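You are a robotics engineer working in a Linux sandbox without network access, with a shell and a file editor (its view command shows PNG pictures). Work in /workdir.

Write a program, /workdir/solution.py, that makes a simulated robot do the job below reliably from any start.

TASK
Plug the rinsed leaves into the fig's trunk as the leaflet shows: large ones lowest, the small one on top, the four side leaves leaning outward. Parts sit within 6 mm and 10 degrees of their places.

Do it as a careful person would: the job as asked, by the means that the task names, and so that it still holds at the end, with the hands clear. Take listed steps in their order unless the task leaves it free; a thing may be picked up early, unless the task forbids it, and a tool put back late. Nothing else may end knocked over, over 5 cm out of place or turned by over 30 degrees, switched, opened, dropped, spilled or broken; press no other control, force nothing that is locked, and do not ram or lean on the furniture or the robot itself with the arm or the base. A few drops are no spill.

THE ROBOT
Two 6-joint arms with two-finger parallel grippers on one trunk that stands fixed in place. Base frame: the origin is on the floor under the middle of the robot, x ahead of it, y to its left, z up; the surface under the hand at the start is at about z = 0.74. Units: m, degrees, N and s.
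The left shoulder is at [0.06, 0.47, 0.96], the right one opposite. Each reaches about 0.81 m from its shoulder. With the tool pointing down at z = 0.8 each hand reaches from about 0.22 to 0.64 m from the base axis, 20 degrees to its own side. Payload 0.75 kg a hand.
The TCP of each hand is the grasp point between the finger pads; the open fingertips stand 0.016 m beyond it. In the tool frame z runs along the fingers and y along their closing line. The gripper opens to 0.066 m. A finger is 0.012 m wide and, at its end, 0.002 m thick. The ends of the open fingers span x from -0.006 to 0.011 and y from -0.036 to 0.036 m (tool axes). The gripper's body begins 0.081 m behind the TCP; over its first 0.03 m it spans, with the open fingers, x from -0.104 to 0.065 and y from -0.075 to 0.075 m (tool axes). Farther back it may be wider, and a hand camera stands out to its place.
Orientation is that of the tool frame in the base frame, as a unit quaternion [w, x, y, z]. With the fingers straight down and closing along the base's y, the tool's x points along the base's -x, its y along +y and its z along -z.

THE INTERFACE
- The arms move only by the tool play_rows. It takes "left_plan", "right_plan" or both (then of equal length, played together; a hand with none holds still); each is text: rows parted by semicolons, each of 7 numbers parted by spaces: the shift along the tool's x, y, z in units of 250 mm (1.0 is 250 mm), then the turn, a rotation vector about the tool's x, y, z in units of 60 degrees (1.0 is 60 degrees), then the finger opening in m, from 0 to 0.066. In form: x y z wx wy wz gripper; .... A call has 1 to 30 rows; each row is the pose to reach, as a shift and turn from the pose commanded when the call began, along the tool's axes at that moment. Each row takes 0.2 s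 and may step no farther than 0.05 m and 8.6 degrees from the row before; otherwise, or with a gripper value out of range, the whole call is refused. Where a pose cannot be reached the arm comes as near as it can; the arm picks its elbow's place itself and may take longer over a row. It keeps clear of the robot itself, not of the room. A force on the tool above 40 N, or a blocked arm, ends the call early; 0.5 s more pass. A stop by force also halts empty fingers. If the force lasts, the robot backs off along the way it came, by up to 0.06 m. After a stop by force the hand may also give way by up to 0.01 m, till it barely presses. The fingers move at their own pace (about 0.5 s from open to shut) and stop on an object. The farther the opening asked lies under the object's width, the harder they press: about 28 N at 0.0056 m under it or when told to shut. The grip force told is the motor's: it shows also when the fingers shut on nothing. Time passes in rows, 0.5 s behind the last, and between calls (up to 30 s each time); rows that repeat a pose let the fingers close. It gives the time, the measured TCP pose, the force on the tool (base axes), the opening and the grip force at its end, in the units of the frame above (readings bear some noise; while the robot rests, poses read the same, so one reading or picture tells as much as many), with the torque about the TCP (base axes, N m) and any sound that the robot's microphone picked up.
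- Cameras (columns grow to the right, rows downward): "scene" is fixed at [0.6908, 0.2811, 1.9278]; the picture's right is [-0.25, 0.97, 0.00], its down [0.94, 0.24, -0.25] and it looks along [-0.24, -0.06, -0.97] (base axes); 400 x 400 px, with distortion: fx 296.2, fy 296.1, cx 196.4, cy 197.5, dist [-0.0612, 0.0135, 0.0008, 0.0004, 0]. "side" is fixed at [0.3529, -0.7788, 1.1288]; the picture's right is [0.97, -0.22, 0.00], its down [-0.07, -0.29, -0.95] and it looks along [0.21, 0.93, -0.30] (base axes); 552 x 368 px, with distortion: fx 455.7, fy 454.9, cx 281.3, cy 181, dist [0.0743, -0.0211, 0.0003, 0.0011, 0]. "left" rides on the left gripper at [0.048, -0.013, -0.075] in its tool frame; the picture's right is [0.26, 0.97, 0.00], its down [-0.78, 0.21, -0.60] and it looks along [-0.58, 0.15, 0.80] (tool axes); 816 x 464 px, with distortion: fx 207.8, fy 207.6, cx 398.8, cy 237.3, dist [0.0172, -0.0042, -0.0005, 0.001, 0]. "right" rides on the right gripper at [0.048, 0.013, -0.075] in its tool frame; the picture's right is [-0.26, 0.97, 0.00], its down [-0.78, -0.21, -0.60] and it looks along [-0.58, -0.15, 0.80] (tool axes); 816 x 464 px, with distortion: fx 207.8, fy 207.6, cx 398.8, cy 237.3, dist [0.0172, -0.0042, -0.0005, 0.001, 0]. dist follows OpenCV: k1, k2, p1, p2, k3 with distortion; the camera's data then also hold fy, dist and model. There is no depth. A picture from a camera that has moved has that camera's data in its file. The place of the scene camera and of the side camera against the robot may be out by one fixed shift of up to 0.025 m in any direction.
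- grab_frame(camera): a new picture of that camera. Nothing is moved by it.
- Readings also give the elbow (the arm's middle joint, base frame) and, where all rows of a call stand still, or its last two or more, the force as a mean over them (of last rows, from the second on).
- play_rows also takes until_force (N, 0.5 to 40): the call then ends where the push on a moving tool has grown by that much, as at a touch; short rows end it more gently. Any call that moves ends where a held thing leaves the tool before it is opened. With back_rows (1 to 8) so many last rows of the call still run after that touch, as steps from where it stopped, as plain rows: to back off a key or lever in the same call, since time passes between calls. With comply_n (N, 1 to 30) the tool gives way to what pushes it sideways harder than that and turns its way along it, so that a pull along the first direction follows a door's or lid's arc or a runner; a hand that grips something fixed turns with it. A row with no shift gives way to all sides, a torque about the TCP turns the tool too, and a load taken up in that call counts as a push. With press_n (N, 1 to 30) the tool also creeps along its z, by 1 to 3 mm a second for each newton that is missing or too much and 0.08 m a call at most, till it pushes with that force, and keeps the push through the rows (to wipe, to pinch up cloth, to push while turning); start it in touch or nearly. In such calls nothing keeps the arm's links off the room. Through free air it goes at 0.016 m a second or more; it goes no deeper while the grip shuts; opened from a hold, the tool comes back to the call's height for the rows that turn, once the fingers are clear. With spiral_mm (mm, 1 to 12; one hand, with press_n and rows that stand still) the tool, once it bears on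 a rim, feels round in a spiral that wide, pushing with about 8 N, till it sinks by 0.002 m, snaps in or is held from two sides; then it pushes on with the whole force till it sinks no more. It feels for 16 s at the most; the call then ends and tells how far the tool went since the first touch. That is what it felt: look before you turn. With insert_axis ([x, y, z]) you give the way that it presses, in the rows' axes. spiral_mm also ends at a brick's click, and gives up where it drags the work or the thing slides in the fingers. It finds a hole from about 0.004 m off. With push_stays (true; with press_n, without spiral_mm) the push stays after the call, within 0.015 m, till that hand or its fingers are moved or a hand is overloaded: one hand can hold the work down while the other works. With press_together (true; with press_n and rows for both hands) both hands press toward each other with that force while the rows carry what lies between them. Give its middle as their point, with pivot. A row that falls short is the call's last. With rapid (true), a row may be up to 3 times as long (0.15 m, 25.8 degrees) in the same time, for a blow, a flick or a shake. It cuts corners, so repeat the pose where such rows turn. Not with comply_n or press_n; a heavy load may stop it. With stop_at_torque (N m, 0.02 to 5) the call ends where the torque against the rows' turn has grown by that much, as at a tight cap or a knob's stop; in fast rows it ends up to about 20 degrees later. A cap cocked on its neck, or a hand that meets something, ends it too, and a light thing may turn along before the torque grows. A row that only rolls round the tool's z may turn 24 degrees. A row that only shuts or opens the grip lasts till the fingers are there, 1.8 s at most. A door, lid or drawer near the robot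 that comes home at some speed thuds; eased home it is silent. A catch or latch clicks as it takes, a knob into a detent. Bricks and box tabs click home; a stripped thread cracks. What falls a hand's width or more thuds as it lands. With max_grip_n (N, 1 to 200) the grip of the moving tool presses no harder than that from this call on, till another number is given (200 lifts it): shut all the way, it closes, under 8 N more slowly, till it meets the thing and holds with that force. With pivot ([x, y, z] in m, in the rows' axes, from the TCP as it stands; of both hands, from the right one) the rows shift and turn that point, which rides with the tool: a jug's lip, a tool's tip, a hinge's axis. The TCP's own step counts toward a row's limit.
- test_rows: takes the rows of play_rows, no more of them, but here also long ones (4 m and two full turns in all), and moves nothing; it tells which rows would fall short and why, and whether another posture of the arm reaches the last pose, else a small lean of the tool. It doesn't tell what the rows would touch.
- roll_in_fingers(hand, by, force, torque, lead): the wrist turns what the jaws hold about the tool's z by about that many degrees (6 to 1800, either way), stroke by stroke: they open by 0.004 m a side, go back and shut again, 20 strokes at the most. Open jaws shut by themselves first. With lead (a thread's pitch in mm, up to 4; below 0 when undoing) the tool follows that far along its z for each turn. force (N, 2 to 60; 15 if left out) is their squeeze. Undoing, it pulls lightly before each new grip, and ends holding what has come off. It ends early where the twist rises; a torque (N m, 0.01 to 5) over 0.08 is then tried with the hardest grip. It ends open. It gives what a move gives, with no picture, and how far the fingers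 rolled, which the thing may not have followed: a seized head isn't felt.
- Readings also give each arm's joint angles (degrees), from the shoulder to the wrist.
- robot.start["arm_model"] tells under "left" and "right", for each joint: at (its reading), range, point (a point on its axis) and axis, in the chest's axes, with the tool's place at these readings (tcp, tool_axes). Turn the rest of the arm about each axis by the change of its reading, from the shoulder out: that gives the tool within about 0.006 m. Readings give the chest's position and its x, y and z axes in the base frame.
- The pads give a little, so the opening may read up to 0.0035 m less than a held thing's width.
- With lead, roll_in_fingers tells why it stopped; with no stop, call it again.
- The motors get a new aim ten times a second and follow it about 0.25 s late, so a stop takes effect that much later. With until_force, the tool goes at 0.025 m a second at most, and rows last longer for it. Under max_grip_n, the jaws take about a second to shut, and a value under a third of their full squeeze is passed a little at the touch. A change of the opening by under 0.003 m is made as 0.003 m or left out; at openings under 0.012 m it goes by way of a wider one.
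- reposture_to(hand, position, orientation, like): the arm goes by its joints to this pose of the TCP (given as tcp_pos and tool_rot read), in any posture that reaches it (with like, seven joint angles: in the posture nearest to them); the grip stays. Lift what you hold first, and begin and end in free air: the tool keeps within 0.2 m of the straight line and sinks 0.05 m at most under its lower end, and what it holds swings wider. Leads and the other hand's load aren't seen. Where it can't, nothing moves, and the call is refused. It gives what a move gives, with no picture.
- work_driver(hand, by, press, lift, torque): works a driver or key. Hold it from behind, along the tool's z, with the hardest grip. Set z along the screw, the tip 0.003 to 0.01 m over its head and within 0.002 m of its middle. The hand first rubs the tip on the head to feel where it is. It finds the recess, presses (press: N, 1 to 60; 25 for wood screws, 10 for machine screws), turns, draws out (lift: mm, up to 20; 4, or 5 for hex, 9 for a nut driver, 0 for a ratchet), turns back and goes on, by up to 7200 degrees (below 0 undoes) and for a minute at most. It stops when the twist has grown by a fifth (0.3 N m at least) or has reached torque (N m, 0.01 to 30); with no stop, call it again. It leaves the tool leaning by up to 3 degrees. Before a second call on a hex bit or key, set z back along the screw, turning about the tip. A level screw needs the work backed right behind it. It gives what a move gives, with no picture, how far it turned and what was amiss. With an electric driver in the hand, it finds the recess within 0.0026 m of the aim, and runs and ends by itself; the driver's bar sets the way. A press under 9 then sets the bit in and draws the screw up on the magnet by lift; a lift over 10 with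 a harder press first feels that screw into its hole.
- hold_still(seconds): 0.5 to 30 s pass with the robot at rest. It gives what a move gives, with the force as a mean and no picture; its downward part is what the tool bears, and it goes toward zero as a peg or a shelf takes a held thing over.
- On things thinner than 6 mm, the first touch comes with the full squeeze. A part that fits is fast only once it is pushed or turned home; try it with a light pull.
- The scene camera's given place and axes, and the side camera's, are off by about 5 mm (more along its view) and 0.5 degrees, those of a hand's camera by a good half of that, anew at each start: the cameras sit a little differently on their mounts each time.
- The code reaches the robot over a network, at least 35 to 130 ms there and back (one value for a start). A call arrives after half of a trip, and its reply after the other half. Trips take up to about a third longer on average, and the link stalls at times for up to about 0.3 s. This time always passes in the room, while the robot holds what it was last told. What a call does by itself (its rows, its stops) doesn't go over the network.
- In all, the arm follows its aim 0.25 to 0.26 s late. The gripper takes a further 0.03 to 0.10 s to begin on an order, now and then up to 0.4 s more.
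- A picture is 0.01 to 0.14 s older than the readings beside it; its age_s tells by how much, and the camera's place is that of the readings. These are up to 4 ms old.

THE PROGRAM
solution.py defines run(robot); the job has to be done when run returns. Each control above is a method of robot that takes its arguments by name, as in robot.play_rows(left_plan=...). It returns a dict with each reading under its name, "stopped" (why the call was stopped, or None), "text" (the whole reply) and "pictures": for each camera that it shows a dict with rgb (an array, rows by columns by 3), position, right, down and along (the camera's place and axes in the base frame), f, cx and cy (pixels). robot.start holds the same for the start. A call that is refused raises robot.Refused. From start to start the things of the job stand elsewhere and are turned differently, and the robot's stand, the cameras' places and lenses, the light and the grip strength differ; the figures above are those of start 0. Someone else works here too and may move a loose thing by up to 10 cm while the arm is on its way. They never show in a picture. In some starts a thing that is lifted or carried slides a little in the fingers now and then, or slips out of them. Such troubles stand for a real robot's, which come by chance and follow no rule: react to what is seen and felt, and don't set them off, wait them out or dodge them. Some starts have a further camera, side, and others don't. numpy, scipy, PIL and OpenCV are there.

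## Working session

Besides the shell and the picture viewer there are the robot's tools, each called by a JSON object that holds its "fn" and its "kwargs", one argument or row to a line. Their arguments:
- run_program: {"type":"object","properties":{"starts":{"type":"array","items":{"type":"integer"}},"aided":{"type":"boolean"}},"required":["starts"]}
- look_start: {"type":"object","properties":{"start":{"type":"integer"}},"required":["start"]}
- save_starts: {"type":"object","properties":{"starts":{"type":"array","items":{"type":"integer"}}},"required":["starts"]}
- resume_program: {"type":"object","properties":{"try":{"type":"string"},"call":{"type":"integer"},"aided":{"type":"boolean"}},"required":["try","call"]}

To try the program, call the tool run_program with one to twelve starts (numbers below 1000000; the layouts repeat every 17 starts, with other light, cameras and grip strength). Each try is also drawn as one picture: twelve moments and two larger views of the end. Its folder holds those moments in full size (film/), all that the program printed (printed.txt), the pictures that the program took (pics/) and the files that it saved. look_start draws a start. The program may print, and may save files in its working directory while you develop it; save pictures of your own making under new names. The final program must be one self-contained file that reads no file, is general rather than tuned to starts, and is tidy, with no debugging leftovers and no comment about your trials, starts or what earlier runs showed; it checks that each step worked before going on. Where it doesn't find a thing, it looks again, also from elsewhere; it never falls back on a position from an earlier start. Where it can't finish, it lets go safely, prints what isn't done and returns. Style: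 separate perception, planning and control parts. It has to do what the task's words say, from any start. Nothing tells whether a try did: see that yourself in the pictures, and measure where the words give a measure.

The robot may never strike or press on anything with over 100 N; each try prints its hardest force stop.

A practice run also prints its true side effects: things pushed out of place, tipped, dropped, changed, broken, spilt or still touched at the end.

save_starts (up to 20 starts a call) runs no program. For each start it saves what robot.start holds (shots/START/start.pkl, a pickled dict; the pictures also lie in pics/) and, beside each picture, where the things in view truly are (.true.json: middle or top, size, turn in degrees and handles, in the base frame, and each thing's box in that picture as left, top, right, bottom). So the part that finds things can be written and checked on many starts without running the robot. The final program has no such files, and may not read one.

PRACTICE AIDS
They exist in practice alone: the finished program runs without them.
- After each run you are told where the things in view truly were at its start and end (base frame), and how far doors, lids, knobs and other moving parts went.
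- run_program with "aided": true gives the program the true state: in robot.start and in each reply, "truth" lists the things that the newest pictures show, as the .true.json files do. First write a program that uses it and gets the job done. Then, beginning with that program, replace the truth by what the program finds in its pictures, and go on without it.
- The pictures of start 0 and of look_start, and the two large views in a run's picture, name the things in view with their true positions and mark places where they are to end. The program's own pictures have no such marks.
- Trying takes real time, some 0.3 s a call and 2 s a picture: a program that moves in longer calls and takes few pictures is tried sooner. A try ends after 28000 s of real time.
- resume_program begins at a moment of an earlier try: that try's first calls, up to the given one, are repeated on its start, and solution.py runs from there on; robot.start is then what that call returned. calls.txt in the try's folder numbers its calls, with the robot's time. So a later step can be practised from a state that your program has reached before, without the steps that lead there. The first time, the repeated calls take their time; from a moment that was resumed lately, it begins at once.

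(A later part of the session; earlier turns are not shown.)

```bash
cd /workdir && ls && wc -l src/*.py && cat build.sh && grep '!!' runs/029_*/trace.txt | cut -c1-400 | head -60
```

```text
__pycache__
build.sh
dev
pics
runs
sheet.py
shots
solution.py
src
start0
tmp
  169 src/a_geom.py
  168 src/b_models.py
  186 src/c_vision.py
  262 src/d_world.py
  372 src/e_plan.py
  132 src/f_arm.py
  469 src/g_work.py
 1758 total
#!/bin/bash
cd /workdir; if [ "$1" = final ]; then cat src/*.py > solution.py; else cat src/*.py dev/tail.py "$@" > solution.py; fi; python3 -m py_compile solution.py
runs/029_start46/trace.txt:   !! 361 None | t: 635.9 left_tcp_pos: [0.1967, 0.0124, 0.8385]  left_ft_force: [-4.3, 7.2, 1.7]  left_width: 0.0198  left_joint angles: [64.3, 40.2, 0.0, 75.7, -157.3, -76.8, 119.6]  left hand out of reach, approached as far as the arm can: row 16 (row 16: the arm would meet the robot's body; short by 0.014 m and 1.0 degrees) right_tcp_pos: [0.2691, -0.22, 1.0762]  rig
runs/029_start46/trace.txt:   !! 391 None | t: 701.3 left_tcp_pos: [0.1977, 0.0085, 0.786]  left_ft_force: [4.3, -9.6, -3.5]  left_width: 0.0202  left_joint angles: [65.7, 49.6, 0.0, 68.6, -160.9, -79.2, 124.8]  left hand out of reach, approached as far as the arm can: row 6 (row 6: the arm would meet the robot's body; short by 0.011 m and 2.0 degrees) right_tcp_pos: [0.2689, -0.2198, 1.0753]  rig
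runs/029_start46/trace.txt:   !! 392 None | t: 702.6 left_tcp_pos: [0.1935, -0.0121, 0.8052]  left_ft_force: [0.8, -1.7, -3.0]  left_width: 0.0202  left_joint angles: [66.6, 47.8, 0.0, 67.6, -159.4, -77.1, 124.4]  left hand out of reach, approached as far as the arm can: row 2 (row 2: the arm would meet the robot's body; short by 0.012 m and 2.0 degrees) right_tcp_pos: [0.2689, -0.2198, 1.0753]  r
runs/029_start47/trace.txt:   !! 517 None | t: 860.4 left_tcp_pos: [0.2688, 0.2207, 1.0753]  left_ft_force: [-0.3, 0.3, 0.1]  left_width: 0.0205  left_joint angles: [14.2, -19.4, 0.0, 139.7, -92.1, -72.6, 61.8]  right_tcp_pos: [0.2246, 0.0503, 0.7542]  right_ft_force: [-1.4, -16.7, 24.7]  right_width: 0.0219  right_joint angles: [62.7, 51.0, 0.0, 74.1, -144.8, -53.5, -96.4]  right hand out of reac
runs/029_start47/trace.txt:   !! 519 None | t: 862.0 left_tcp_pos: [0.2688, 0.2207, 1.0753]  left_ft_force: [-1.1, 0.2, 0.6]  left_width: 0.0205  left_joint angles: [14.2, -19.4, 0.0, 139.7, -92.1, -72.6, 61.8]  right_tcp_pos: [0.2241, 0.0522, 0.7544]  right_ft_force: [-1.5, -12.2, 24.4]  right_width: 0.0213  right_joint angles: [62.8, 51.0, 0.0, 74.0, -144.7, -53.2, -96.3]  right hand out of reac
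runs/029_start47/trace.txt:   !! 521 None | t: 863.7 left_tcp_pos: [0.2688, 0.2207, 1.0753]  left_ft_force: [-0.3, 0.5, 0.4]  left_width: 0.0205  left_joint angles: [14.2, -19.4, 0.0, 139.7, -92.1, -72.6, 61.8]  right_tcp_pos: [0.2237, 0.0536, 0.7546]  right_ft_force: [-0.2, -9.5, 22.6]  right_width: 0.0208  right_joint angles: [63.0, 51.1, 0.0, 73.9, -144.7, -53.0, -96.3]  right hand out of reach
runs/029_start47/trace.txt:   !! 524 None | t: 865.9 left_tcp_pos: [0.2688, 0.2207, 1.0753]  left_ft_force: [-0.8, 0.5, 0.3]  left_width: 0.0205  left_joint angles: [14.2, -19.4, 0.0, 139.7, -92.1, -72.6, 61.8]  right_tcp_pos: [0.2221, 0.0535, 0.751]  right_ft_force: [0.7, -11.8, 21.9]  right_width: 0.0554  right_joint angles: [63.1, 51.6, 0.0, 73.6, -144.6, -53.1, -97.1]  right hand out of reach,
runs/029_start47/trace.txt:   !! 526 None | t: 867.5 left_tcp_pos: [0.2688, 0.2207, 1.0753]  left_ft_force: [0.0, 0.5, 0.1]  left_width: 0.0205  left_joint angles: [14.2, -19.4, 0.0, 139.7, -92.1, -72.6, 61.8]  right_tcp_pos: [0.222, 0.0534, 0.751]  right_ft_force: [1.1, -10.4, 20.9]  right_width: 0.0554  right_joint angles: [63.1, 51.6, 0.0, 73.6, -144.6, -53.1, -97.1]  right hand out of reach, a
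runs/029_start47/trace.txt:   !! 528 None | t: 869.1 left_tcp_pos: [0.2688, 0.2206, 1.0753]  left_ft_force: [0.0, -0.2, 0.1]  left_width: 0.0205  left_joint angles: [14.2, -19.4, 0.0, 139.7, -92.1, -72.6, 61.8]  right_tcp_pos: [0.222, 0.0534, 0.751]  right_ft_force: [-0.8, -10.9, 21.2]  right_width: 0.0556  right_joint angles: [63.1, 51.6, 0.0, 73.6, -144.6, -53.1, -97.1]  right hand out of reach,
runs/029_start47/trace.txt:   !! 531 stopped in row 1 (right hand): the arm was blocked (hand on something outside); the commanded pose is now the measured one | t: 871.0 left_tcp_pos: [0.2688, 0.2206, 1.0753]  left_ft_force: [-0.9, -0.1, 0.2]  left_width: 0.0205  left_joint angles: [14.2, -19.4, 0.0, 139.7, -92.1, -72.6, 61.8]  right_tcp_pos: [0.2218, 0.0532, 0.751]  right_ft_force: [-0.2, -1.7, 
runs/029_start47/trace.txt:   !! 544 None | t: 894.3 left_tcp_pos: [0.2688, 0.2206, 1.0752]  left_ft_force: [0.5, 0.5, 0.3]  left_width: 0.0205  left_joint angles: [14.2, -19.3, 0.0, 139.7, -92.1, -72.6, 61.8]  right_tcp_pos: [0.2263, -0.0606, 0.8128]  right_ft_force: [-0.7, -2.1, 0.6]  right_width: 0.0197  right_joint angles: [57.6, 22.0, 0.0, 125.9, -81.2, -23.5, 49.7]  right hand out of reach, 
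runs/029_start47/trace.txt:   !! 617 None | t: 1003.3 left_tcp_pos: [0.2058, 0.0601, 0.7921]  left_ft_force: [-1.0, 3.9, 1.6]  left_width: 0.02  left_joint angles: [65.7, 32.8, 0.0, 96.9, -167.1, -53.8, 19.2]  left hand out of reach, approached as far as the arm can: row 2 (row 2: the arm would meet the robot's body; short by 0.01 m and 1.0 degrees) right_tcp_pos: [0.2856, -0.0487, 0.8111]  right_
runs/029_start47/trace.txt:   !! 660 stopped in row 19 (right hand): the held thing left the tool; the commanded pose is now the measured one | t: 1083.9 left_tcp_pos: [0.2697, 0.2205, 1.0755]  left_ft_force: [0.1, 0.5, 0.0]  left_width: 0.02  left_joint angles: [14.2, -19.2, 0.0, 139.3, -92.4, -72.7, 62.0]  right_tcp_pos: [0.6024, -0.0176, 0.9368]  right_ft_force: [-1.8, -1.8, -0.3]  right_width:
runs/029_start47/trace.txt:   !! 687 stopped in row 14 (right hand): the held thing left the tool; the commanded pose is now the measured one | t: 1130.4 left_tcp_pos: [0.2697, 0.2204, 1.0754]  left_ft_force: [-1.1, 0.0, 1.2]  left_width: 0.02  left_joint angles: [14.2, -19.1, 0.0, 139.3, -92.4, -72.7, 62.0]  right_tcp_pos: [0.6316, -0.0334, 0.9449]  right_ft_force: [2.0, 1.5, -1.6]  right_width: 
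```

```bash
cd /workdir && cat src/a_geom.py src/b_models.py
```

```text
"""Plugs five artificial leaves into the sockets of a potted fig trunk.

The hand cameras track models of the pot, the drying blocks, the leaves and the fingers. The pot is
slid to where both arms reach all its sockets. Each leaf is drawn out of its block, re-gripped with
the help of the other hand where the plant leaves no room for the first grip, and plugged in. At the
end the pot is pushed back to its place.
"""
import collections
import contextlib
import dataclasses
import functools
import itertools

import cv2
import numpy as np
from scipy.spatial import ConvexHull
from scipy.spatial.transform import Rotation

MM = 1e-3
DEG = np.pi / 180
AHEAD, LEFT, UP = np.eye(3)
TABLE = 0.74
PLATE = 0.178, 0.838  # how far ahead or how high the hands have to be to keep off the plate under the robot
MAST = 0.075  # how far the hands keep from the robot's upright axis
HANDS = ("left", "right")
RANDOM = np.random.default_rng(0)


class Trouble(Exception):
    """A step did not work out; the message tells what was seen or felt."""


# ==================================================================== geometry

def unit(v):
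    v = np.asarray(v, float)
    return v / np.maximum(np.linalg.norm(v, axis=-1, keepdims=True), 1e-12)


def length(v):
    return np.linalg.norm(v, axis=-1)


def wrap(angle):
    return (angle + np.pi) % (2 * np.pi) - np.pi


def rot(vector):
    return cv2.Rodrigues(np.asarray(vector, float))[0]


def pose(position=(0, 0, 0), matrix=np.eye(3)):
    """A rigid transform as a 4 x 4 matrix."""
    T = np.eye(4)
    T[:3, :3], T[:3, 3] = matrix, position
    return T


def upright(position, yaw):
    return pose(position, rot(UP * yaw))


def inv(T):
    return pose(-T[:3, :3].T @ T[:3, 3], T[:3, :3].T)


def apply(T, points):
    return np.asarray(points) @ T[:3, :3].T + T[:3, 3]


def nudge(step):
    """The transform of a step of six numbers: a shift and a rotation vector."""
    return pose(step[:3], rot(step[3:]))


def step_of(T):
    return np.r_[T[:3, 3], Rotation.from_matrix(T[:3, :3]).as_rotvec()]


def gap(A, B):
    """The distance and the angle between two poses."""
    cosine = (np.sum(A[:3, :3] * B[:3, :3]) - 1) / 2
    return length(A[:3, 3] - B[:3, 3]), np.arccos(np.clip(cosine, -1, 1))


def between(A, B, share):
    return A @ nudge(step_of(inv(A) @ B) * share)


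def adjoint(T):
    """Maps a small step in the frame T to the same step in the outer frame."""
    R = T[:3, :3]
    return np.block([[R, np.cross(T[:3, 3], R.T).T], [np.zeros((3, 3)), R]])


def heading(T):
    return np.arctan2(T[1, 0], T[0, 0])


def bearing(v):
    return np.arctan2(v[1], v[0])


def pointing(azimuth, pitch, roll=0.0):
    """The axes of a tool that points along the azimuth, pitched down; unrolled, its camera hangs below."""
    return rot(UP * azimuth) @ rot(LEFT * (np.pi / 2 + pitch)) @ rot(UP * roll)


def corners(centre, half):
    return np.array(list(itertools.product((-1, 1), repeat=3))) * half + centre


def ring(radius, height, count=16, centre=(0, 0)):
    a = np.arange(count) * 2 * np.pi / count
    return np.c_[centre[0] + radius * np.cos(a), centre[1] + radius * np.sin(a), np.full(count, height)]


class Chain:
    """The kinematics of one arm: waist, shoulder, elbow, forearm roll, wrist bend, wrist roll."""

    UPPER, FOREARM, HAND = np.array([0.0596, 0, 0.3]), 0.3, 0.1997
    LOW = np.array([-100, -60, 2, -175, -105, -175]) * DEG
    HIGH = np.array([100, 70, 165, 175, 0, 175]) * DEG

    def __init__(self, name):
        self.sign = -1 if name == "left" else 1
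        self.shoulder = np.array([0.06, -0.47 * self.sign, 0.96])

    def links(self, q):
        """The tool's pose, with the direction of each joint's axis and a point on it."""
        waist = rot(UP * self.sign * q[0])
        elbow = self.shoulder + waist @ rot(LEFT * q[1]) @ self.UPPER
        fore = waist @ rot(LEFT * (q[1] + q[2] - np.pi / 2)) @ rot(AHEAD * self.sign * q[3])
        wrist = elbow + fore[:, 0] * self.FOREARM
        hand = fore @ rot(LEFT * q[4]) @ rot(AHEAD * self.sign * q[5])
        axes = [UP * self.sign, waist[:, 1], waist[:, 1], fore[:, 0] * self.sign, fore[:, 1], hand[:, 0] * self.sign]
        points = [self.shoulder, self.shoulder, elbow, wrist, wrist, wrist]
        return pose(wrist + hand[:, 0] * self.HAND, hand[:, ::-1] * [-1, 1, 1]), np.array(axes), np.array(points)

    def tool(self, q):
        return self.links(q)[0]

    def jacobian(self, q):
        """The step of the tool, in its own axes, for a turn of each joint."""
        T, axes, points = self.links(q)
        return np.vstack([(np.cross(axes, T[:3, 3] - points) @ T[:3, :3]).T, (axes @ T[:3, :3]).T])

    def joints(self, T):
        """The posture, wrist bent back, that puts the tool at T; None if it is too far away."""
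        wrist = T[:3, 3] - T[:3, 2] * self.HAND - self.shoulder
        upper, kink = length(self.UPPER), np.arctan2(self.UPPER[0], self.UPPER[2])
        cosine = (wrist @ wrist - upper ** 2 - self.FOREARM ** 2) / (2 * upper * self.FOREARM)
        if abs(cosine) >= 1:
            return None
        bend = np.arccos(cosine)
        lift = np.arctan2(np.hypot(*wrist[:2]), wrist[2]) - np.arctan2(self.FOREARM * np.sin(bend),
                                                                      upper + self.FOREARM * cosine)
        fore = rot(UP * bearing(wrist)) @ rot(LEFT * (lift + bend - np.pi / 2))
        M = fore.T @ (T[:3, 2::-1] * [1, 1, -1])
        return np.array([self.sign * bearing(wrist), lift - kink, bend + kink, self.sign * np.arctan2(-M[1, 0], M[2, 0]),
                         -np.arccos(np.clip(M[0, 0], -1, 1)), self.sign * np.arctan2(-M[0, 1], -M[0, 2])])

    def leeway(self, q):
        """How far a posture stays from the joints' stops, a stretched elbow and a straight wrist."""
        if q is None:
            return -np.pi
        return min(np.min(q - self.LOW), np.min(self.HIGH - q), -q[4] - 12 * DEG, (q[2] - 24 * DEG) / 2)



# ==================================================================== models of the things

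UNSEEN, SHOOT, BLADE, BLACK, CLAY, WOOD, BARK = range(7)  # the looks of a part; UNSEEN ones are not tracked


@dataclasses.dataclass
class Shape:
    """A union of convex parts."""

    planes: np.ndarray  # the faces of all parts, part by part
    counts: np.ndarray  # the number of faces of each part
    tones: np.ndarray  # the look of each part
    edges: np.ndarray  # samples along the edges: the point, the stretch it stands for, the normals of both faces
    owners: np.ndarray  # the part of each sample
    cloud: np.ndarray  # points spread over the surface

    @staticmethod
    def convex(points, tone, grain):
        hull = ConvexHull(points)
        edges = []
        for face, neighbours in enumerate(hull.neighbors):
            for corner, other in enumerate(neighbours):
                normals = hull.equations[[face, other], :3]
                if face < other and normals[0] @ normals[1] < 0.9999:
                    a, b = points[np.delete(hull.simplices[face], corner)]
                    count = int(length(b - a) / (grain / 2)) + 1
                    edges += [[a + (b - a) * (k + 0.5) / count, (b - a) / count, *normals] for k in range(count)]
        edges = np.array(edges)
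        shares = RANDOM.dirichlet(np.ones(3), int(8 * hull.area / grain ** 2) + 8)
        cloud = np.vstack([edges[:, 0], *(shares @ points[simplex] for simplex in hull.simplices)])
        cloud = cloud[np.unique(np.round(cloud / grain), axis=0, return_index=True)[1]]
        bounds = np.r_[np.c_[np.eye(3), -points.max(0)], np.c_[-np.eye(3), points.min(0)]]
        planes = np.unique(np.r_[hull.equations, bounds].round(6) + 0.0, axis=0)
        return Shape(planes, np.array([len(planes)]), np.array([tone]), edges, np.zeros(len(edges), int), cloud)

    @staticmethod
    def union(shapes):
        firsts = np.cumsum([0] + [len(s.counts) for s in shapes])
        shapes = [dataclasses.replace(s, owners=s.owners + first) for s, first in zip(shapes, firsts)]
        return Shape(*(np.concatenate([getattr(s, f.name) for s in shapes]) for f in dataclasses.fields(Shape)))

    def moved(self, T):
        edges = (self.edges.reshape(-1, 3) @ T[:3, :3].T).reshape(-1, 4, 3)
        edges[:, 0] += T[:3, 3]
        return dataclasses.replace(self, planes=self.planes @ inv(T), edges=edges, cloud=apply(T, self.cloud))

    def firsts(self):
        return np.cumsum(self.counts) - self.counts

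    def bounds(self):
        return self.cloud.min(0), self.cloud.max(0)

    def distance(self, points, most=40 * MM):
        """How near the nearest of the points comes; rather too little than too much."""
        points = points[np.all((points > self.bounds[0] - most) & (points < self.bounds[1] + most), 1)]
        heights = points @ self.planes[:, :3].T + self.planes[:, 3]
        return np.maximum.reduceat(heights, self.firsts, 1).min(initial=most)

    def hits(self, eye, points):
        """For the ray from the eye through each point and for each part: how far out it enters, or infinity."""
        slopes = unit(points - eye) @ self.planes[:, :3].T + 1e-12
        spans = -(self.planes[:, :3] @ eye + self.planes[:, 3]) / slopes
        enter = np.maximum.reduceat(np.where(slopes < 0, spans, -np.inf), self.firsts, 1)
        leave = np.minimum.reduceat(np.where(slopes > 0, spans, np.inf), self.firsts, 1)
        return np.where((enter < leave) & (enter > 0), enter, np.inf)


def box(centre, half, tone=UNSEEN, grain=8):
    """A cuboid, from millimetres."""
    return Shape.convex(corners(centre, half) * MM, tone, grain * MM)


def solid(points, tone=UNSEEN, grain=3):
    """The hull of several sets of points, from millimetres."""
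    return Shape.convex(np.vstack(points) * MM, tone, grain * MM)


PEG, STEM = 18 * MM, 27 * MM  # their lengths below and above a leaf's origin; a leaf leans along its x
BLADES = {"large": (1.5, 135, 37, 54, 40.5),  # start of the midrib, its length, first slant, bend; half width
          "medium": (1.0, 103.5, 25, 45, 32),
          "small": (0.3, 76, 8, 30, 24)}


@functools.cache
def leaf_shape(size):
    start, span, slant, bend, half_width = BLADES[size]
    along = np.array([0, 0.04, 0.1, 0.2, 0.3, 0.4, 0.5, 0.6, 0.7, 0.8, 0.88, 0.95, 1])
    width = np.array([0.05, 0.25, 0.43, 0.64, 0.705, 0.77, 0.93, 1, 0.955, 0.82, 0.635, 0.39, 0.04]) * half_width
    angle = (slant + bend * along) * DEG
    normal = np.c_[-np.cos(angle), 0 * angle, np.sin(angle)]
    midrib = [start, 0, STEM / MM] + (normal - normal[0]) * span / (bend * DEG)
    parts = [box([0, 0, -9], [2.75, 2.75, 9], SHOOT, 3), solid([ring(4.22, 0), ring(4.17, 15), ring(3.05, 27)], SHOOT)]
    for side in (LEFT, -LEFT):
        margin = midrib + width[:, None] * (side + 0.2 * normal)
        for k in range(len(along) - 1):
            quad = np.r_[midrib[k:k + 2], margin[k:k + 2]]
            parts.append(solid([quad + 0.4 * normal[k], quad - 0.4 * normal[k]], BLADE, 6))
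    return Shape.union(parts)


LYING = {"large": [(0.57, 0, -0.82), (-0.53, 0.57, 0.63)],  # up, in a fallen leaf's frame: on its back, and arched
         "medium": [(0.78, 0, -0.63), (-0.69, 0.57, 0.45)],
         "small": [(0.97, 0, -0.24), (-0.84, 0.5, 0.21)]}


def lying_poses(size):
    """The poses in which a leaf comes to rest about the origin of a table."""
    poses = []
    for up in unit(sorted({(x, side * y, z) for x, y, z in LYING[size] for side in (1, -1)})):
        ahead = unit(np.cross(LEFT, up))
        axes = np.array([ahead, np.cross(up, ahead), up])
        points = leaf_shape(size).cloud @ axes.T
        poses.append(pose(-np.r_[points[:, :2].mean(0), points[:, 2].min()], axes))
    return poses


SEATS = {"large": [upright([0, side * 28 * MM, 118 * MM], side * 90 * DEG) for side in (1, -1)],
         "medium": [upright([side * 28 * MM, 0, 146 * MM], (1 - side) * 90 * DEG) for side in (1, -1)],
         "small": [upright([0, 0, 178 * MM], turn * DEG) for turn in (0, 180)]}
POT_RADIUS = 52 * MM


@functools.cache
def pot_shape():
    parts = [solid([ring(44, 0, 36), ring(POT_RADIUS / MM, 80, 36)], CLAY, 8), solid([ring(7.9, 78), ring(6, 155)], BARK)]
    for seat in SEATS["large"] + SEATS["medium"] + SEATS["small"][:1]:
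        parts.append(box([0, 0, -11.5], [5.95, 5.95, 11.5], SHOOT, 3).moved(seat))
    for seat in SEATS["large"] + SEATS["medium"]:
        parts.append(solid([corners([0, 0, -25], [4, 4, 2]), corners([-6, 0, -30], 4), corners([-22, 0, -37], 4)]).moved(seat))
    return Shape.union(parts)


BLOCK_TOP = 22 * MM
BLOCKS = {"long block": (125, {"large": -105, "small": 0, "medium": 105}),  # half length; the leaves' holes
          "short block": (72.5, {"large": 52.5, "medium": -52.5})}


def block_shape(half_length):
    return box([0, 0, 11], [28, half_length, 11], WOOD)


PAD = np.array([3.7, 0, 8]) * MM  # the point of the tool's frame at which the pads take a stem


@functools.cache
def hand_parts():
    """The finger on the side of +y, with its pad at y = 0, the other finger, and the gripper's body."""
    stations = np.array([(16, 9.2, -0.6, 0, 1.8), (-30, 18.2, -17.9, 4.7, 22.4), (-37, 19.6, -20.4, 5.4, 24.9),
                         (-44, 27, -23, 6.1, 25.7), (-52, 28, -25.7, 6.9, 26.7), (-57, 24, -24, 7.3, 27.3),
                         (-70, 20, -22, 7, 28)])
    sections = np.array([[(x, y, s[0]) for x in s[1:3] for y in s[3:]] for s in stations])
    fingers = [Shape.union([solid(sections[k:k + 2] * [1, side, 1], BLACK if k < 4 else UNSEEN, 4 if k < 1 else 7)
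                            for k in range(len(sections) - 1)]) for side in (1, -1)]
    housing = [(x, y, z) for x, z in ((-38, -103), (-38, -131), (-97, -95), (-107, -116), (-68, -135)) for y in (-24, 24)]
    body = [box([0, 0, -84], [20, 75, 14], grain=12), box([46, 0, -84], [20, 27, 15], grain=12),
            box([-5, 0, -110], [34, 21, 24], grain=12), solid([housing], grain=12),
            solid([ring(34, -130, 8), ring(34, -225, 8)], grain=14)]
    return *fingers, Shape.union(body)


@functools.lru_cache(32)
def hand_shape(opening):
    one, other, body = hand_parts()
    return Shape.union([one.moved(pose(LEFT * opening / 2)), other.moved(pose(-LEFT * opening / 2)), body])
```

```bash
cd /workdir && cat src/c_vision.py src/d_world.py
```

```text
# ==================================================================== perception: fitting a shape to a picture

class Picture:
    """A camera's picture, with the edges in it sorted by their direction and by the colour on their inner side."""

    TURNS = 12

    def __init__(self, data):
        self.image = data["rgb"].astype(np.float32)
        self.size = np.array(self.image.shape[1::-1])
        self.focal, self.centre = np.array([data["f"], data.get("fy", data["f"])]), np.array([data["cx"], data["cy"]])
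        self.distortion = data.get("dist", np.zeros(5))
        u, _, v = np.linalg.svd(np.c_[data["right"], data["down"], data["along"]])
        self.pose = pose(data["position"], u @ v)
        self.maps = {}

    def pixels(self, points):
        depth = np.maximum(points[..., 2], MM)
        x, y = points[..., 0] / depth, points[..., 1] / depth
        r = np.minimum(x * x + y * y, 5.5)
        k1, k2, p1, p2, k3 = self.distortion
        gain = 1 + r * (k1 + r * (k2 + r * k3))
        return np.stack([x * gain + 2 * p1 * x * y + p2 * (r + 2 * x * x),
                         y * gain + 2 * p2 * x * y + p1 * (r + 2 * y * y)], -1) * self.focal + self.centre

    def colours(self, pixels):
        pixels = pixels.astype(np.float32)
        return cv2.remap(self.image, pixels[..., 0], pixels[..., 1], cv2.INTER_LINEAR, borderMode=cv2.BORDER_REPLICATE)

    @staticmethod
    def greenness(colour):
        red, green, blue = np.moveaxis(colour, -1, 0)
        return (green - red + 0.25 * (green - blue)) / (green + red + 20)

    @staticmethod
    def likeness(tone, inner, outer):
        """How well the colours on both sides of an edge suit the outline of a part with this tone, from 0 to 1."""
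        if tone in (SHOOT, BLADE):
            green = Picture.greenness(inner)
            lead = green - Picture.greenness(outer)
            plain = np.minimum(green - 0.01, lead + 0.03 if tone == BLADE else 1)
            value = np.maximum(plain, np.minimum(green + 0.035, lead - 0.015)) / 0.06
        elif tone == BLACK:
            value = np.minimum((outer - inner).mean(-1) / 6, (140 - inner.mean(-1)) / 50)
        elif tone == CLAY:
            red, beside = ((c[..., 0] - c[..., 1]) / (c[..., 0] + c[..., 1] + 10) for c in (inner, outer))
            value = np.maximum(red - 0.14, np.minimum(red - 0.1, red - beside + 0.02)) / 0.08
        else:
            value = (inner[..., 0] - inner[..., 2]) / (inner[..., 0] + inner[..., 2] + 10) / 0.08
        return np.clip(value, 0, 1)

    def contours(self):
        """The edge pixels, the directions of their normals, and the colours behind and before them."""
        smooth = cv2.GaussianBlur(self.image, (0, 0), 0.7)
        red, green, blue = np.moveaxis(np.log(smooth + 25), -1, 0)
        layers = np.stack([(red + green + blue) / 3, 1.8 * (red - green), (red + green) / 2 - blue], -1)
        dx, dy = (cv2.Sobel(layers, cv2.CV_32F, *order) for order in ((1, 0), (0, 1)))
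        strongest = np.argmax(dx * dx + dy * dy, -1)[..., None]
        dx, dy = (np.take_along_axis(d, strongest, -1)[..., 0] for d in (dx, dy))
        rows, columns = np.nonzero(cv2.Canny(np.int16(1000 * dx), np.int16(1000 * dy), 200, 350, L2gradient=True))
        normals = unit(np.c_[dx[rows, columns], dy[rows, columns]])
        pixels, normals = np.tile(np.c_[columns, rows], (2, 1)), np.r_[normals, -normals]
        inner, outer = (smooth[tuple(np.clip(np.rint(pixels + side * normals), 0, self.size - 1).astype(int).T[::-1])]
                        for side in (-1.8, 1.8))
        return pixels, bearing(normals.T), inner, outer

    def distances(self, tone):
        """For each direction, a map of the distance to the next such edge of a part with this tone."""
        if tone not in self.maps:
            pixels, angles, inner, outer = self.contours
            suited = self.likeness(tone, inner, outer) > 0.5
            layers = np.ones((self.TURNS, *self.size[::-1]), np.uint8)
            for turn, layer in enumerate(layers):
                chosen = suited & (np.abs(wrap(angles - turn * 2 * np.pi / self.TURNS)) < 27 * DEG)
                layer[pixels[chosen, 1], pixels[chosen, 0]] = 0
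                layer[:] = 2 * np.minimum(cv2.distanceTransform(layer, cv2.DIST_L2, 3), 127)
            layers[:, [0, -1]] = layers[:, :, [0, -1]] = 255
            self.maps[tone] = layers
        return self.maps[tone]

    def misses(self, pixels, normals, tones):
        """For sets of outline pixels, the distance from each one to the next edge that suits it."""
        column, row = np.moveaxis(np.clip(np.rint(pixels), 0, self.size - 1).astype(int), -1, 0)
        turn = np.rint(bearing(normals.T) * self.TURNS / (2 * np.pi)).astype(int) % self.TURNS
        result = np.zeros(row.shape)
        for tone in set(tones):
            chosen = tones == tone
            result[..., chosen] = self.distances(tone)[turn[chosen], row[..., chosen], column[..., chosen]] / 2
        return result

    def snap(self, pixels, normals, tones, reach):
        """Seeks an edge along each normal. Returns how far out it lies, and how sure it is from 0 to 1."""
        steps = np.arange(-reach - 2.5, reach + 2.6, 0.5)
        line, tangents = pixels[:, None] + normals[:, None] * steps[:, None], normals[:, None, ::-1] * [1, -1]
        profile = sum(self.colours(line + tangents * side) for side in (-1.2, 0, 1.2)) / 3
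        change, inner, outer, steps = profile[:, 5:-3] - profile[:, 3:-5], profile[:, :-8], profile[:, 8:], steps[4:-4]
        height = np.sqrt(change.mean(-1) ** 2 + 4 * change.var(-1))
        strength = height / ((inner + outer).mean(-1) / 2 + 25)
        for tone in set(tones):
            strength[tones == tone] *= self.likeness(tone, inner[tones == tone], outer[tones == tone])
        before, peak, after = height[:, :-2], height[:, 1:-1], height[:, 2:]
        strength = strength[:, 1:-1] * (peak >= before) * (peak > after)
        offsets = steps[1:-1] + 0.25 * (before - after) / np.minimum(before - 2 * peak + after, -1e-6)
        best = np.arange(len(pixels)), np.argmax(strength / (strength + 0.12) / (1 + (steps[1:-1] / reach) ** 2), 1)
        return np.clip(offsets[best], -reach, reach), strength[best] ** 2 / (strength[best] ** 2 + 0.04 ** 2)


class Outline:
    """The samples of a shape's outline that a camera should see; T and the other shapes are in the camera's frame."""

    # For each tone: how far the model may be off, and how much a sample counts in the search.
    SLACK = np.array([0, 0.2, 1.2, 0.35, 0.8, 0.5, 0.7]) * MM
    WEIGHT = np.array([0, 1.5, 1, 1, 0.7, 0.5, 0.3])

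    def __init__(self, picture, T, shape, others=None, most=300):
        eye = inv(T)[:3, 3]
        points, stretch, one, two = np.moveaxis(shape.edges, 1, 0)
        tones, rays = shape.tones[shape.owners], unit(points - eye)
        facing = np.array([np.sum(rays * one, 1), np.sum(rays * two, 1)])
        crease = (facing.max(0) < -0.15) & (np.sum(one * two, 1) < 0.3) & np.isin(tones, (SHOOT, WOOD))
        seen = apply(T, points)
        pixels = picture.pixels(seen)
        inside = np.all((pixels > 3) & (pixels < picture.size - 4), 1) & (seen[:, 2] > 15 * MM)
        kept = np.flatnonzero(((facing.prod(0) < 0) | crease) & inside & (tones != UNSEEN))
        spans = length(picture.pixels(apply(T, points[kept] + stretch[kept])) - pixels[kept])
        kept = kept[np.diff(np.floor(np.cumsum(np.r_[0, spans]) / 2.5)) > 0]

        outward = unit(np.cross(rays[kept], stretch[kept]))
        outward *= np.sign(np.sum(outward * (one + two)[kept], 1))[:, None]
        ranges = length(points[kept] - eye)
        beside = points[kept] + outward * (ranges * 1.5 / picture.focal[0])[:, None]
        hits = shape.hits(eye, beside)
        hits[np.arange(len(kept)), shape.owners[kept]] = np.inf
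        behind = shape.tones
        if others:
            hits, behind = np.c_[hits, others.hits(np.zeros(3), apply(T, beside))], np.r_[behind, others.tones]
        free = ~np.any((hits < ranges[:, None] + MM) | (np.isfinite(hits) & (behind == tones[kept, None])), 1)
        self.count = free.sum()
        chosen = np.flatnonzero(free)[np.linspace(0, self.count - 1, min(most, self.count)).astype(int)]
        self.picture, self.points, self.tones = picture, points[kept[chosen]], tones[kept[chosen]]
        self.tangents, self.outward = unit(stretch[kept[chosen]]), outward[chosen]
        self.slack = np.hypot(0.35, self.SLACK[self.tones] * picture.focal[0] / ranges[chosen])
        self.weights = self.WEIGHT[self.tones] / max(self.WEIGHT[self.tones].sum(), 1)

    def project(self, T):
        """The samples' pixels, their outward normals, and how the pixels move with a step of the shape."""
        pixels = self.picture.pixels(apply(T, self.points))
        slopes = np.stack([self.picture.pixels(apply(T, self.points + 1e-5 * e)) - pixels for e in np.eye(3)], -1) / 1e-5
        normals = unit(np.einsum("nij,nj->ni", slopes, self.tangents))[:, ::-1] * [1, -1]
        normals *= np.sign(np.einsum("ni,nij,nj->n", normals, slopes, self.outward))[:, None]
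        return pixels, normals, np.concatenate([slopes, np.cross(self.points[:, None], slopes)], -1)

    def scores(self, seen, normals, scale):
        """How well sets of the samples, in the camera's frame, lie on edges; scale is the tolerance in pixels."""
        return 1 / (1 + (self.picture.misses(self.picture.pixels(seen), normals, self.tones) / scale) ** 2) @ self.weights

    def search(self, T, covariance):
        """The likeliest step from T, found by a population of guesses that is narrowed down."""
        _, normals, slopes = self.project(T)
        root = np.linalg.cholesky(covariance)
        _, spread, axes = np.linalg.svd(slopes.reshape(-1, 6) @ root / np.sqrt(len(slopes)), full_matrices=False)
        guesses = np.r_[np.zeros((1, 6)), RANDOM.normal(size=(1500, 6))]
        for scale in np.geomspace(np.clip(spread[0] / 2, 3, 12), 2, 5):
            steps = guesses @ axes @ root.T
            turns = T[:3, :3] @ Rotation.from_rotvec(steps[:, 3:]).as_matrix()
            seen = self.points @ turns.transpose(0, 2, 1) + apply(T, steps[:, :3])[:, None]
            scores = self.scores(seen, normals, scale) - np.sum(guesses ** 2, 1) / 200
            elite = guesses[np.argsort(-scores)[:24]]
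            sizes = np.minimum(0.6 * scale / spread, 0.7) * RANDOM.uniform(0.2, 1, (480, 1))
            guesses = np.r_[elite, np.repeat(elite, 20, 0) + RANDOM.normal(size=(480, 6)) * sizes]
        return steps[np.argmax(scores)]

    def refine(self, T, covariance, step):
        """Draws the outline onto the edges. Returns the step from T, its covariance and the share that fits."""
        prior = np.linalg.inv(covariance)
        for reach in (4, 3, 3, 2, 2, 2):
            pixels, normals, slopes = self.project(T @ nudge(step))
            offsets, sure = self.picture.snap(pixels, normals, self.tones, reach)
            slopes, slack = np.einsum("ni,nij->nj", normals, slopes), np.maximum(self.slack, (reach - 1.5) / 2)
            weights = sure / (slack ** 2 * (1 + (offsets / (1.5 * slack)) ** 2) ** 2) / 4
            information = prior + slopes.T @ (slopes * weights[:, None])
            step = step + np.linalg.solve(information, slopes.T @ (weights * offsets) - prior @ step)
        return step, np.linalg.inv(information), self.weights @ ((sure > 0.4) & (np.abs(offsets) < 0.6 + self.slack))


# ==================================================================== perception: where everything is

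def spread(shift, turn):
    """Six standard deviations, from millimetres and degrees."""
    return np.r_[np.broadcast_to(shift, 3) * MM, np.broadcast_to(turn, 3) * DEG]


class Body:
    """A thing or a frame, with its estimated pose on its parent; without a parent it is in the base frame."""

    def __init__(self, name, shape=None):
        self.name, self.shape = name, shape
        self.parent, self.local, self.slot = None, np.eye(4), None

    @property
    def pose(self):
        return self.parent.pose @ self.local if self.parent else self.local

    def lineage(self):
        return [self] + (self.parent.lineage() if self.parent else [])

    def basis(self):
        return np.eye(6)

    def shift(self, step):
        self.local = self.local @ nudge(step)


class Linkage(Body):
    """The end of an arm; what is unknown about it are the errors of its joints' readings."""

    def __init__(self, name):
        super().__init__(name + " arm")
        self.chain, self.readings, self.errors = Chain(name), None, np.zeros(6)

    def basis(self):
        return self.chain.jacobian(self.readings + self.errors)

    def shift(self, step):
        self.errors = self.errors + step
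        self.local = self.chain.tool(self.readings + self.errors)


class Hand(Body):
    """A gripper on its linkage. Postures are in terms of the joints' readings, poses are true ones."""

    def joints(self, T):
        q = self.parent.chain.joints(T @ inv(self.local))
        return None if q is None else q - self.parent.errors

    def links(self, q):
        """The hand's pose, the elbow and the wrist in a posture."""
        T, _, points = self.parent.chain.links(q + self.parent.errors)
        return T @ self.local, points[2], points[3]

    def ease(self, poses):
        """1 if the arm passes through these poses with ease; under 0 if it cannot."""
        ease, last = 1, None
        for q in map(self.joints, poses):
            ease = min(ease, self.parent.chain.leeway(q) / (8 * DEG))
            if ease <= 0 or last is not None and np.abs(q - last).max() > 60 * DEG:
                return -1
            last = q
        return ease


class World:
    """The poses of all things, hands and cameras, kept in one Kalman filter and corrected by pictures."""

    FLOOR = np.diag(spread(0.12, 0.1) ** 2)
    JOINT_ERROR = np.array([0.6, 0.8, 0.8, 1.5, 1.5, 2.5]) * DEG

    def __init__(self):
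        self.bodies, self.covariance = [], np.zeros((0, 0))
        self.cameras = {name: self.add(Body(name + " camera")) for name in ("scene", *HANDS)}
        self.hands = {name: self.add(Hand(name + " hand")) for name in HANDS}
        for name, hand in self.hands.items():
            linkage = self.add(Linkage(name))
            self.loosen(linkage, self.JOINT_ERROR)
            self.place(hand, linkage, np.eye(4), spread(2, 1.5))
        self.pot = self.add(Body("pot", pot_shape()))
        self.blocks, self.leaves = [], []
        for name, (half_length, holes) in BLOCKS.items():
            self.blocks.append(self.add(Body(name, block_shape(half_length))))
            for size, hole in holes.items():
                leaf = self.add(Body(f"{size} leaf of the {name}", leaf_shape(size)))
                leaf.size, leaf.parent = size, self.blocks[-1]
                leaf.local = pose([0, hole * MM, BLOCK_TOP], rot(LEFT * 2 * DEG))
                self.leaves.append(leaf)
        self.leaves.sort(key=lambda leaf: list(SEATS).index(leaf.size))
        self.lost = {self.pot, *self.blocks}
        self.limit = np.inf  # how far ahead the hands may go; the leaflet stands beyond

    def add(self, body):
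        body.slot = slice(len(self.covariance), len(self.covariance) + 6)
        self.bodies.append(body)
        self.covariance = np.pad(self.covariance, (0, 6))
        return body

    def loosen(self, body, deviations, frame=np.eye(4)):
        """Makes a body's estimate less certain; the deviations apply in a frame that is given in the body's own."""
        self.covariance[body.slot, body.slot] += adjoint(frame) @ np.diag(deviations ** 2) @ adjoint(frame).T

    def place(self, body, parent, local, deviations, frame=np.eye(4)):
        """Gives a body a fresh estimate on a parent."""
        body.parent, body.local = parent, local
        self.covariance[body.slot] = self.covariance[:, body.slot] = 0
        self.loosen(body, deviations, frame)

    def note_arm(self, name, readings, opening):
        """Follows an arm's readings; its errors drift as its posture changes."""
        hand = self.hands[name]
        linkage = hand.parent
        if linkage.readings is not None:
            way = np.sqrt(min(length(readings - linkage.readings) / (90 * DEG), 1))
            self.loosen(linkage, self.JOINT_ERROR * 0.5 * way)
            self.loosen(hand, spread(2, 0.8) * way)
        linkage.readings, hand.shape = readings, hand_shape(round(opening, 4))
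        linkage.shift(0)

    def riders(self, body):
        return [leaf for leaf in self.leaves if leaf.parent is body]

    def holder(self, leaf):
        return next((name for name, hand in self.hands.items() if leaf.parent is hand), None)

    def seat_of(self, leaf):
        return min(SEATS[leaf.size], key=lambda seat: gap(seat, inv(self.pot.pose) @ leaf.pose)[1])

    def is_seated(self, leaf):
        shift, turn = gap(self.seat_of(leaf), leaf.local)
        return leaf.parent is self.pot and shift < 3.5 * MM and turn < 8 * DEG

    def lose(self, leaf):
        self.place(leaf, None, leaf.pose, spread(50, 30))
        self.lost.add(leaf)

    def things(self, without=()):
        return [b for b in self.bodies if b.shape and b not in without and not self.lost.intersection(b.lineage())]

    def scenery(self, frame, bodies):
        return Shape.union([body.shape.moved(inv(frame) @ body.pose) for body in bodies])

    def ensemble(self, name, body):
        """A body with the leaves that a camera takes as part of it. From near, the pot's leaves wobble too much."""
        return [body] + (self.riders(body) if body in self.blocks or name == "scene" else [])

    def relation(self, body, frame):
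        """How the body's pose in a frame depends on the filter's state, and its covariance."""
        slopes = np.zeros((6, len(self.covariance)))
        for sign, links in ((1, body.lineage()), (-1, frame.lineage())):
            for link in links:
                slopes[:, link.slot] += sign * adjoint(inv(body.pose) @ link.pose) @ link.basis()
        return slopes, slopes @ self.covariance @ slopes.T + self.FLOOR

    def match(self, name, picture, body):
        """The step that lays the body's outline on the picture, its covariance and support; None if it is hidden."""
        camera, parts = self.cameras[name], self.ensemble(name, body)
        shape, screens = self.scenery(body.pose, parts), self.scenery(camera.pose, self.things(parts))
        T, prior = inv(camera.pose) @ body.pose, self.relation(body, camera)[1]
        if (outline := Outline(picture, T, shape, screens, most=150)).count < 15:
            return None
        step = outline.search(T, prior)
        if (outline := Outline(picture, T @ nudge(step), shape, screens)).count < 15:
            return None
        return outline.refine(T, prior, step)

    def doubts(self, body, afar):
        """What may have befallen a body unseen: its new pose and deviations, and the gain in fit that makes this credible."""
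        T, own = body.local, np.eye(4)
        if self.holder(body):
            yield T, [], 0.03
            for swing in (0, 28, -28):
                slid = pose(PAD, rot(LEFT * swing * DEG)) @ pose(-PAD) @ T
                play = [(spread([4, 0.4, 4], [1.5, 12, 1.5]), inv(slid) @ pose(PAD)), (spread(0, [0, 0, 4]), own)]
                yield slid, play, 0.15 if swing else 0.1
        elif body.parent is self.pot:
            yield T, [(spread([0.5, 0.5, 5], 4), own)], 0.12
        elif body.parent:
            yield T, [], 0.12
        elif body in self.leaves:
            yield T, [(spread(4, 10), own)], 0.12
        else:
            for shift, turn, lead in [(6, 4, 0.06), (25, 8, 0.06)] if afar else [(6, 4, 0.12)]:
                yield T, [(spread([shift, shift, 0.3], [0.3, 0.3, turn]), own)], lead

    def fit(self, name, picture, body, least=0.4, afar=False):
        """Corrects the estimates by the body's outline. Returns whether it was there; None if it is hidden.

        A camera that comes from afar also reckons with the body having been moved in the meantime.
        """
        if not (match := self.match(name, picture, body)):
            return None
        expected, leeway = body.pose, 18 * MM + np.sqrt(np.trace(self.covariance[body.slot, body.slot][:2, :2]))
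        covariance, best = self.covariance, (self.covariance, body.local)
        for local, play, lead in list(self.doubts(body, afar)):
            if (bar := max(match[2] + lead, 0.6)) < 0.95:
                self.covariance, body.local = covariance.copy(), local
                for deviations, frame in play:
                    self.loosen(body, deviations, frame)
                if name in HANDS:
                    self.loosen(self.hands[name], spread(2, 1))
                if (wider := self.match(name, picture, body)) and wider[2] > bar:
                    match, best = wider, (self.covariance, body.local)
        self.covariance, body.local = best
        step, posterior, support = match
        slopes, prior = self.relation(body, self.cameras[name])
        if support < least or step @ np.linalg.solve(prior, step) > 40:
            return False
        gain = self.covariance @ slopes.T @ np.linalg.inv(prior)
        self.covariance = self.covariance - gain @ (prior - posterior) @ gain.T
        self.covariance = (self.covariance + self.covariance.T) / 2
        for other in self.bodies:
            other.shift(gain[other.slot] @ step)
        return bool(not afar or body.parent or gap(expected, body.pose)[0] < leeway)

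    def stand(self, body, T, shift, turn, rest=np.eye(4)):
        """Gives a body a fresh estimate at rest on the table; the deviations are in millimetres and degrees."""
        rise, tilt = (4, 7) if body in self.leaves else (0.5, 0.3)
        self.place(body, None, upright([*T[:2, 3], TABLE], heading(T)) @ rest,
                   spread([shift, shift, rise], [tilt, tilt, turn]), inv(rest))

    def seek(self, name, picture, body, centre, reach):
        """Searches the table about a centre for a body that may be turned any way. Returns whether it was found."""
        view, last = inv(self.cameras[name].pose), body.pose
        shape, centre = self.scenery(last, self.ensemble(name, body)), [*centre[:2], TABLE]
        pitch = 2 * length(apply(view, centre)) / picture.focal[0]
        grid = np.mgrid[-reach[0]:reach[0]:pitch, -reach[1]:reach[1]:pitch, 0:1].reshape(3, -1).T
        guesses, checked = [], []
        for rest in lying_poses(body.size) if body in self.leaves else [np.eye(4)]:
            for T in (upright(centre, yaw * DEG) for yaw in range(0, 360, 10)):
                if (outline := Outline(picture, view @ T @ rest, shape, most=60)).count >= 15:
                    seen = apply(view @ T @ rest, outline.points) + (grid @ view[:3, :3].T)[:, None]
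                    scores = outline.scores(seen, outline.project(view @ T @ rest)[1], 2.5) - 0.1 * length(grid)
                    guesses += [(scores[k], pose(grid[k]) @ T, rest) for k in np.argsort(-scores)[:12]]
        for _, T, rest in sorted(guesses, key=lambda guess: -guess[0]):
            if len(checked) < 8 and not any(r is rest and np.less(gap(T, t), (25 * MM, 25 * DEG)).all() for _, t, r in checked):
                self.stand(body, T, 12, 8, rest)
                checked.append(((self.match(name, picture, body) or [0])[-1], T, rest))
        if checked:
            _, T, rest = max(checked, key=lambda entry: entry[0])
            self.stand(body, T, 25, 10, rest)
            if self.fit(name, picture, body, 0.62 if body in self.leaves else 0.52):
                self.lost.discard(body)
                return True
        self.place(body, None, last, spread(50, 30))
        self.lost.add(body)
        return False

    def strays(self, name, picture):
        """The places on the table at which a picture shows green that no known thing explains, the greenest first."""
        view = self.cameras[name].pose
        points = np.mgrid[PLATE[0]:self.limit:5 * MM, -0.55:0.55:5 * MM, 0:1][..., 0].T + UP * (TABLE + 15 * MM)
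        seen = apply(inv(view), points)
        pixels = picture.pixels(seen)
        green = np.all((pixels > 0) & (pixels < picture.size), -1) & (seen[..., 2] > 50 * MM)
        green &= picture.greenness(picture.colours(pixels)) > 0.015
        green[green] = np.isinf(self.scenery(view, self.things()).hits(np.zeros(3), seen[green]).min(1))
        density = cv2.GaussianBlur(green.astype(float), (0, 0), 3)
        peaks = (density == cv2.dilate(density, np.ones((15, 15)))) & (density > 0.15)
        return list(points[peaks][np.argsort(-density[peaks])])
```

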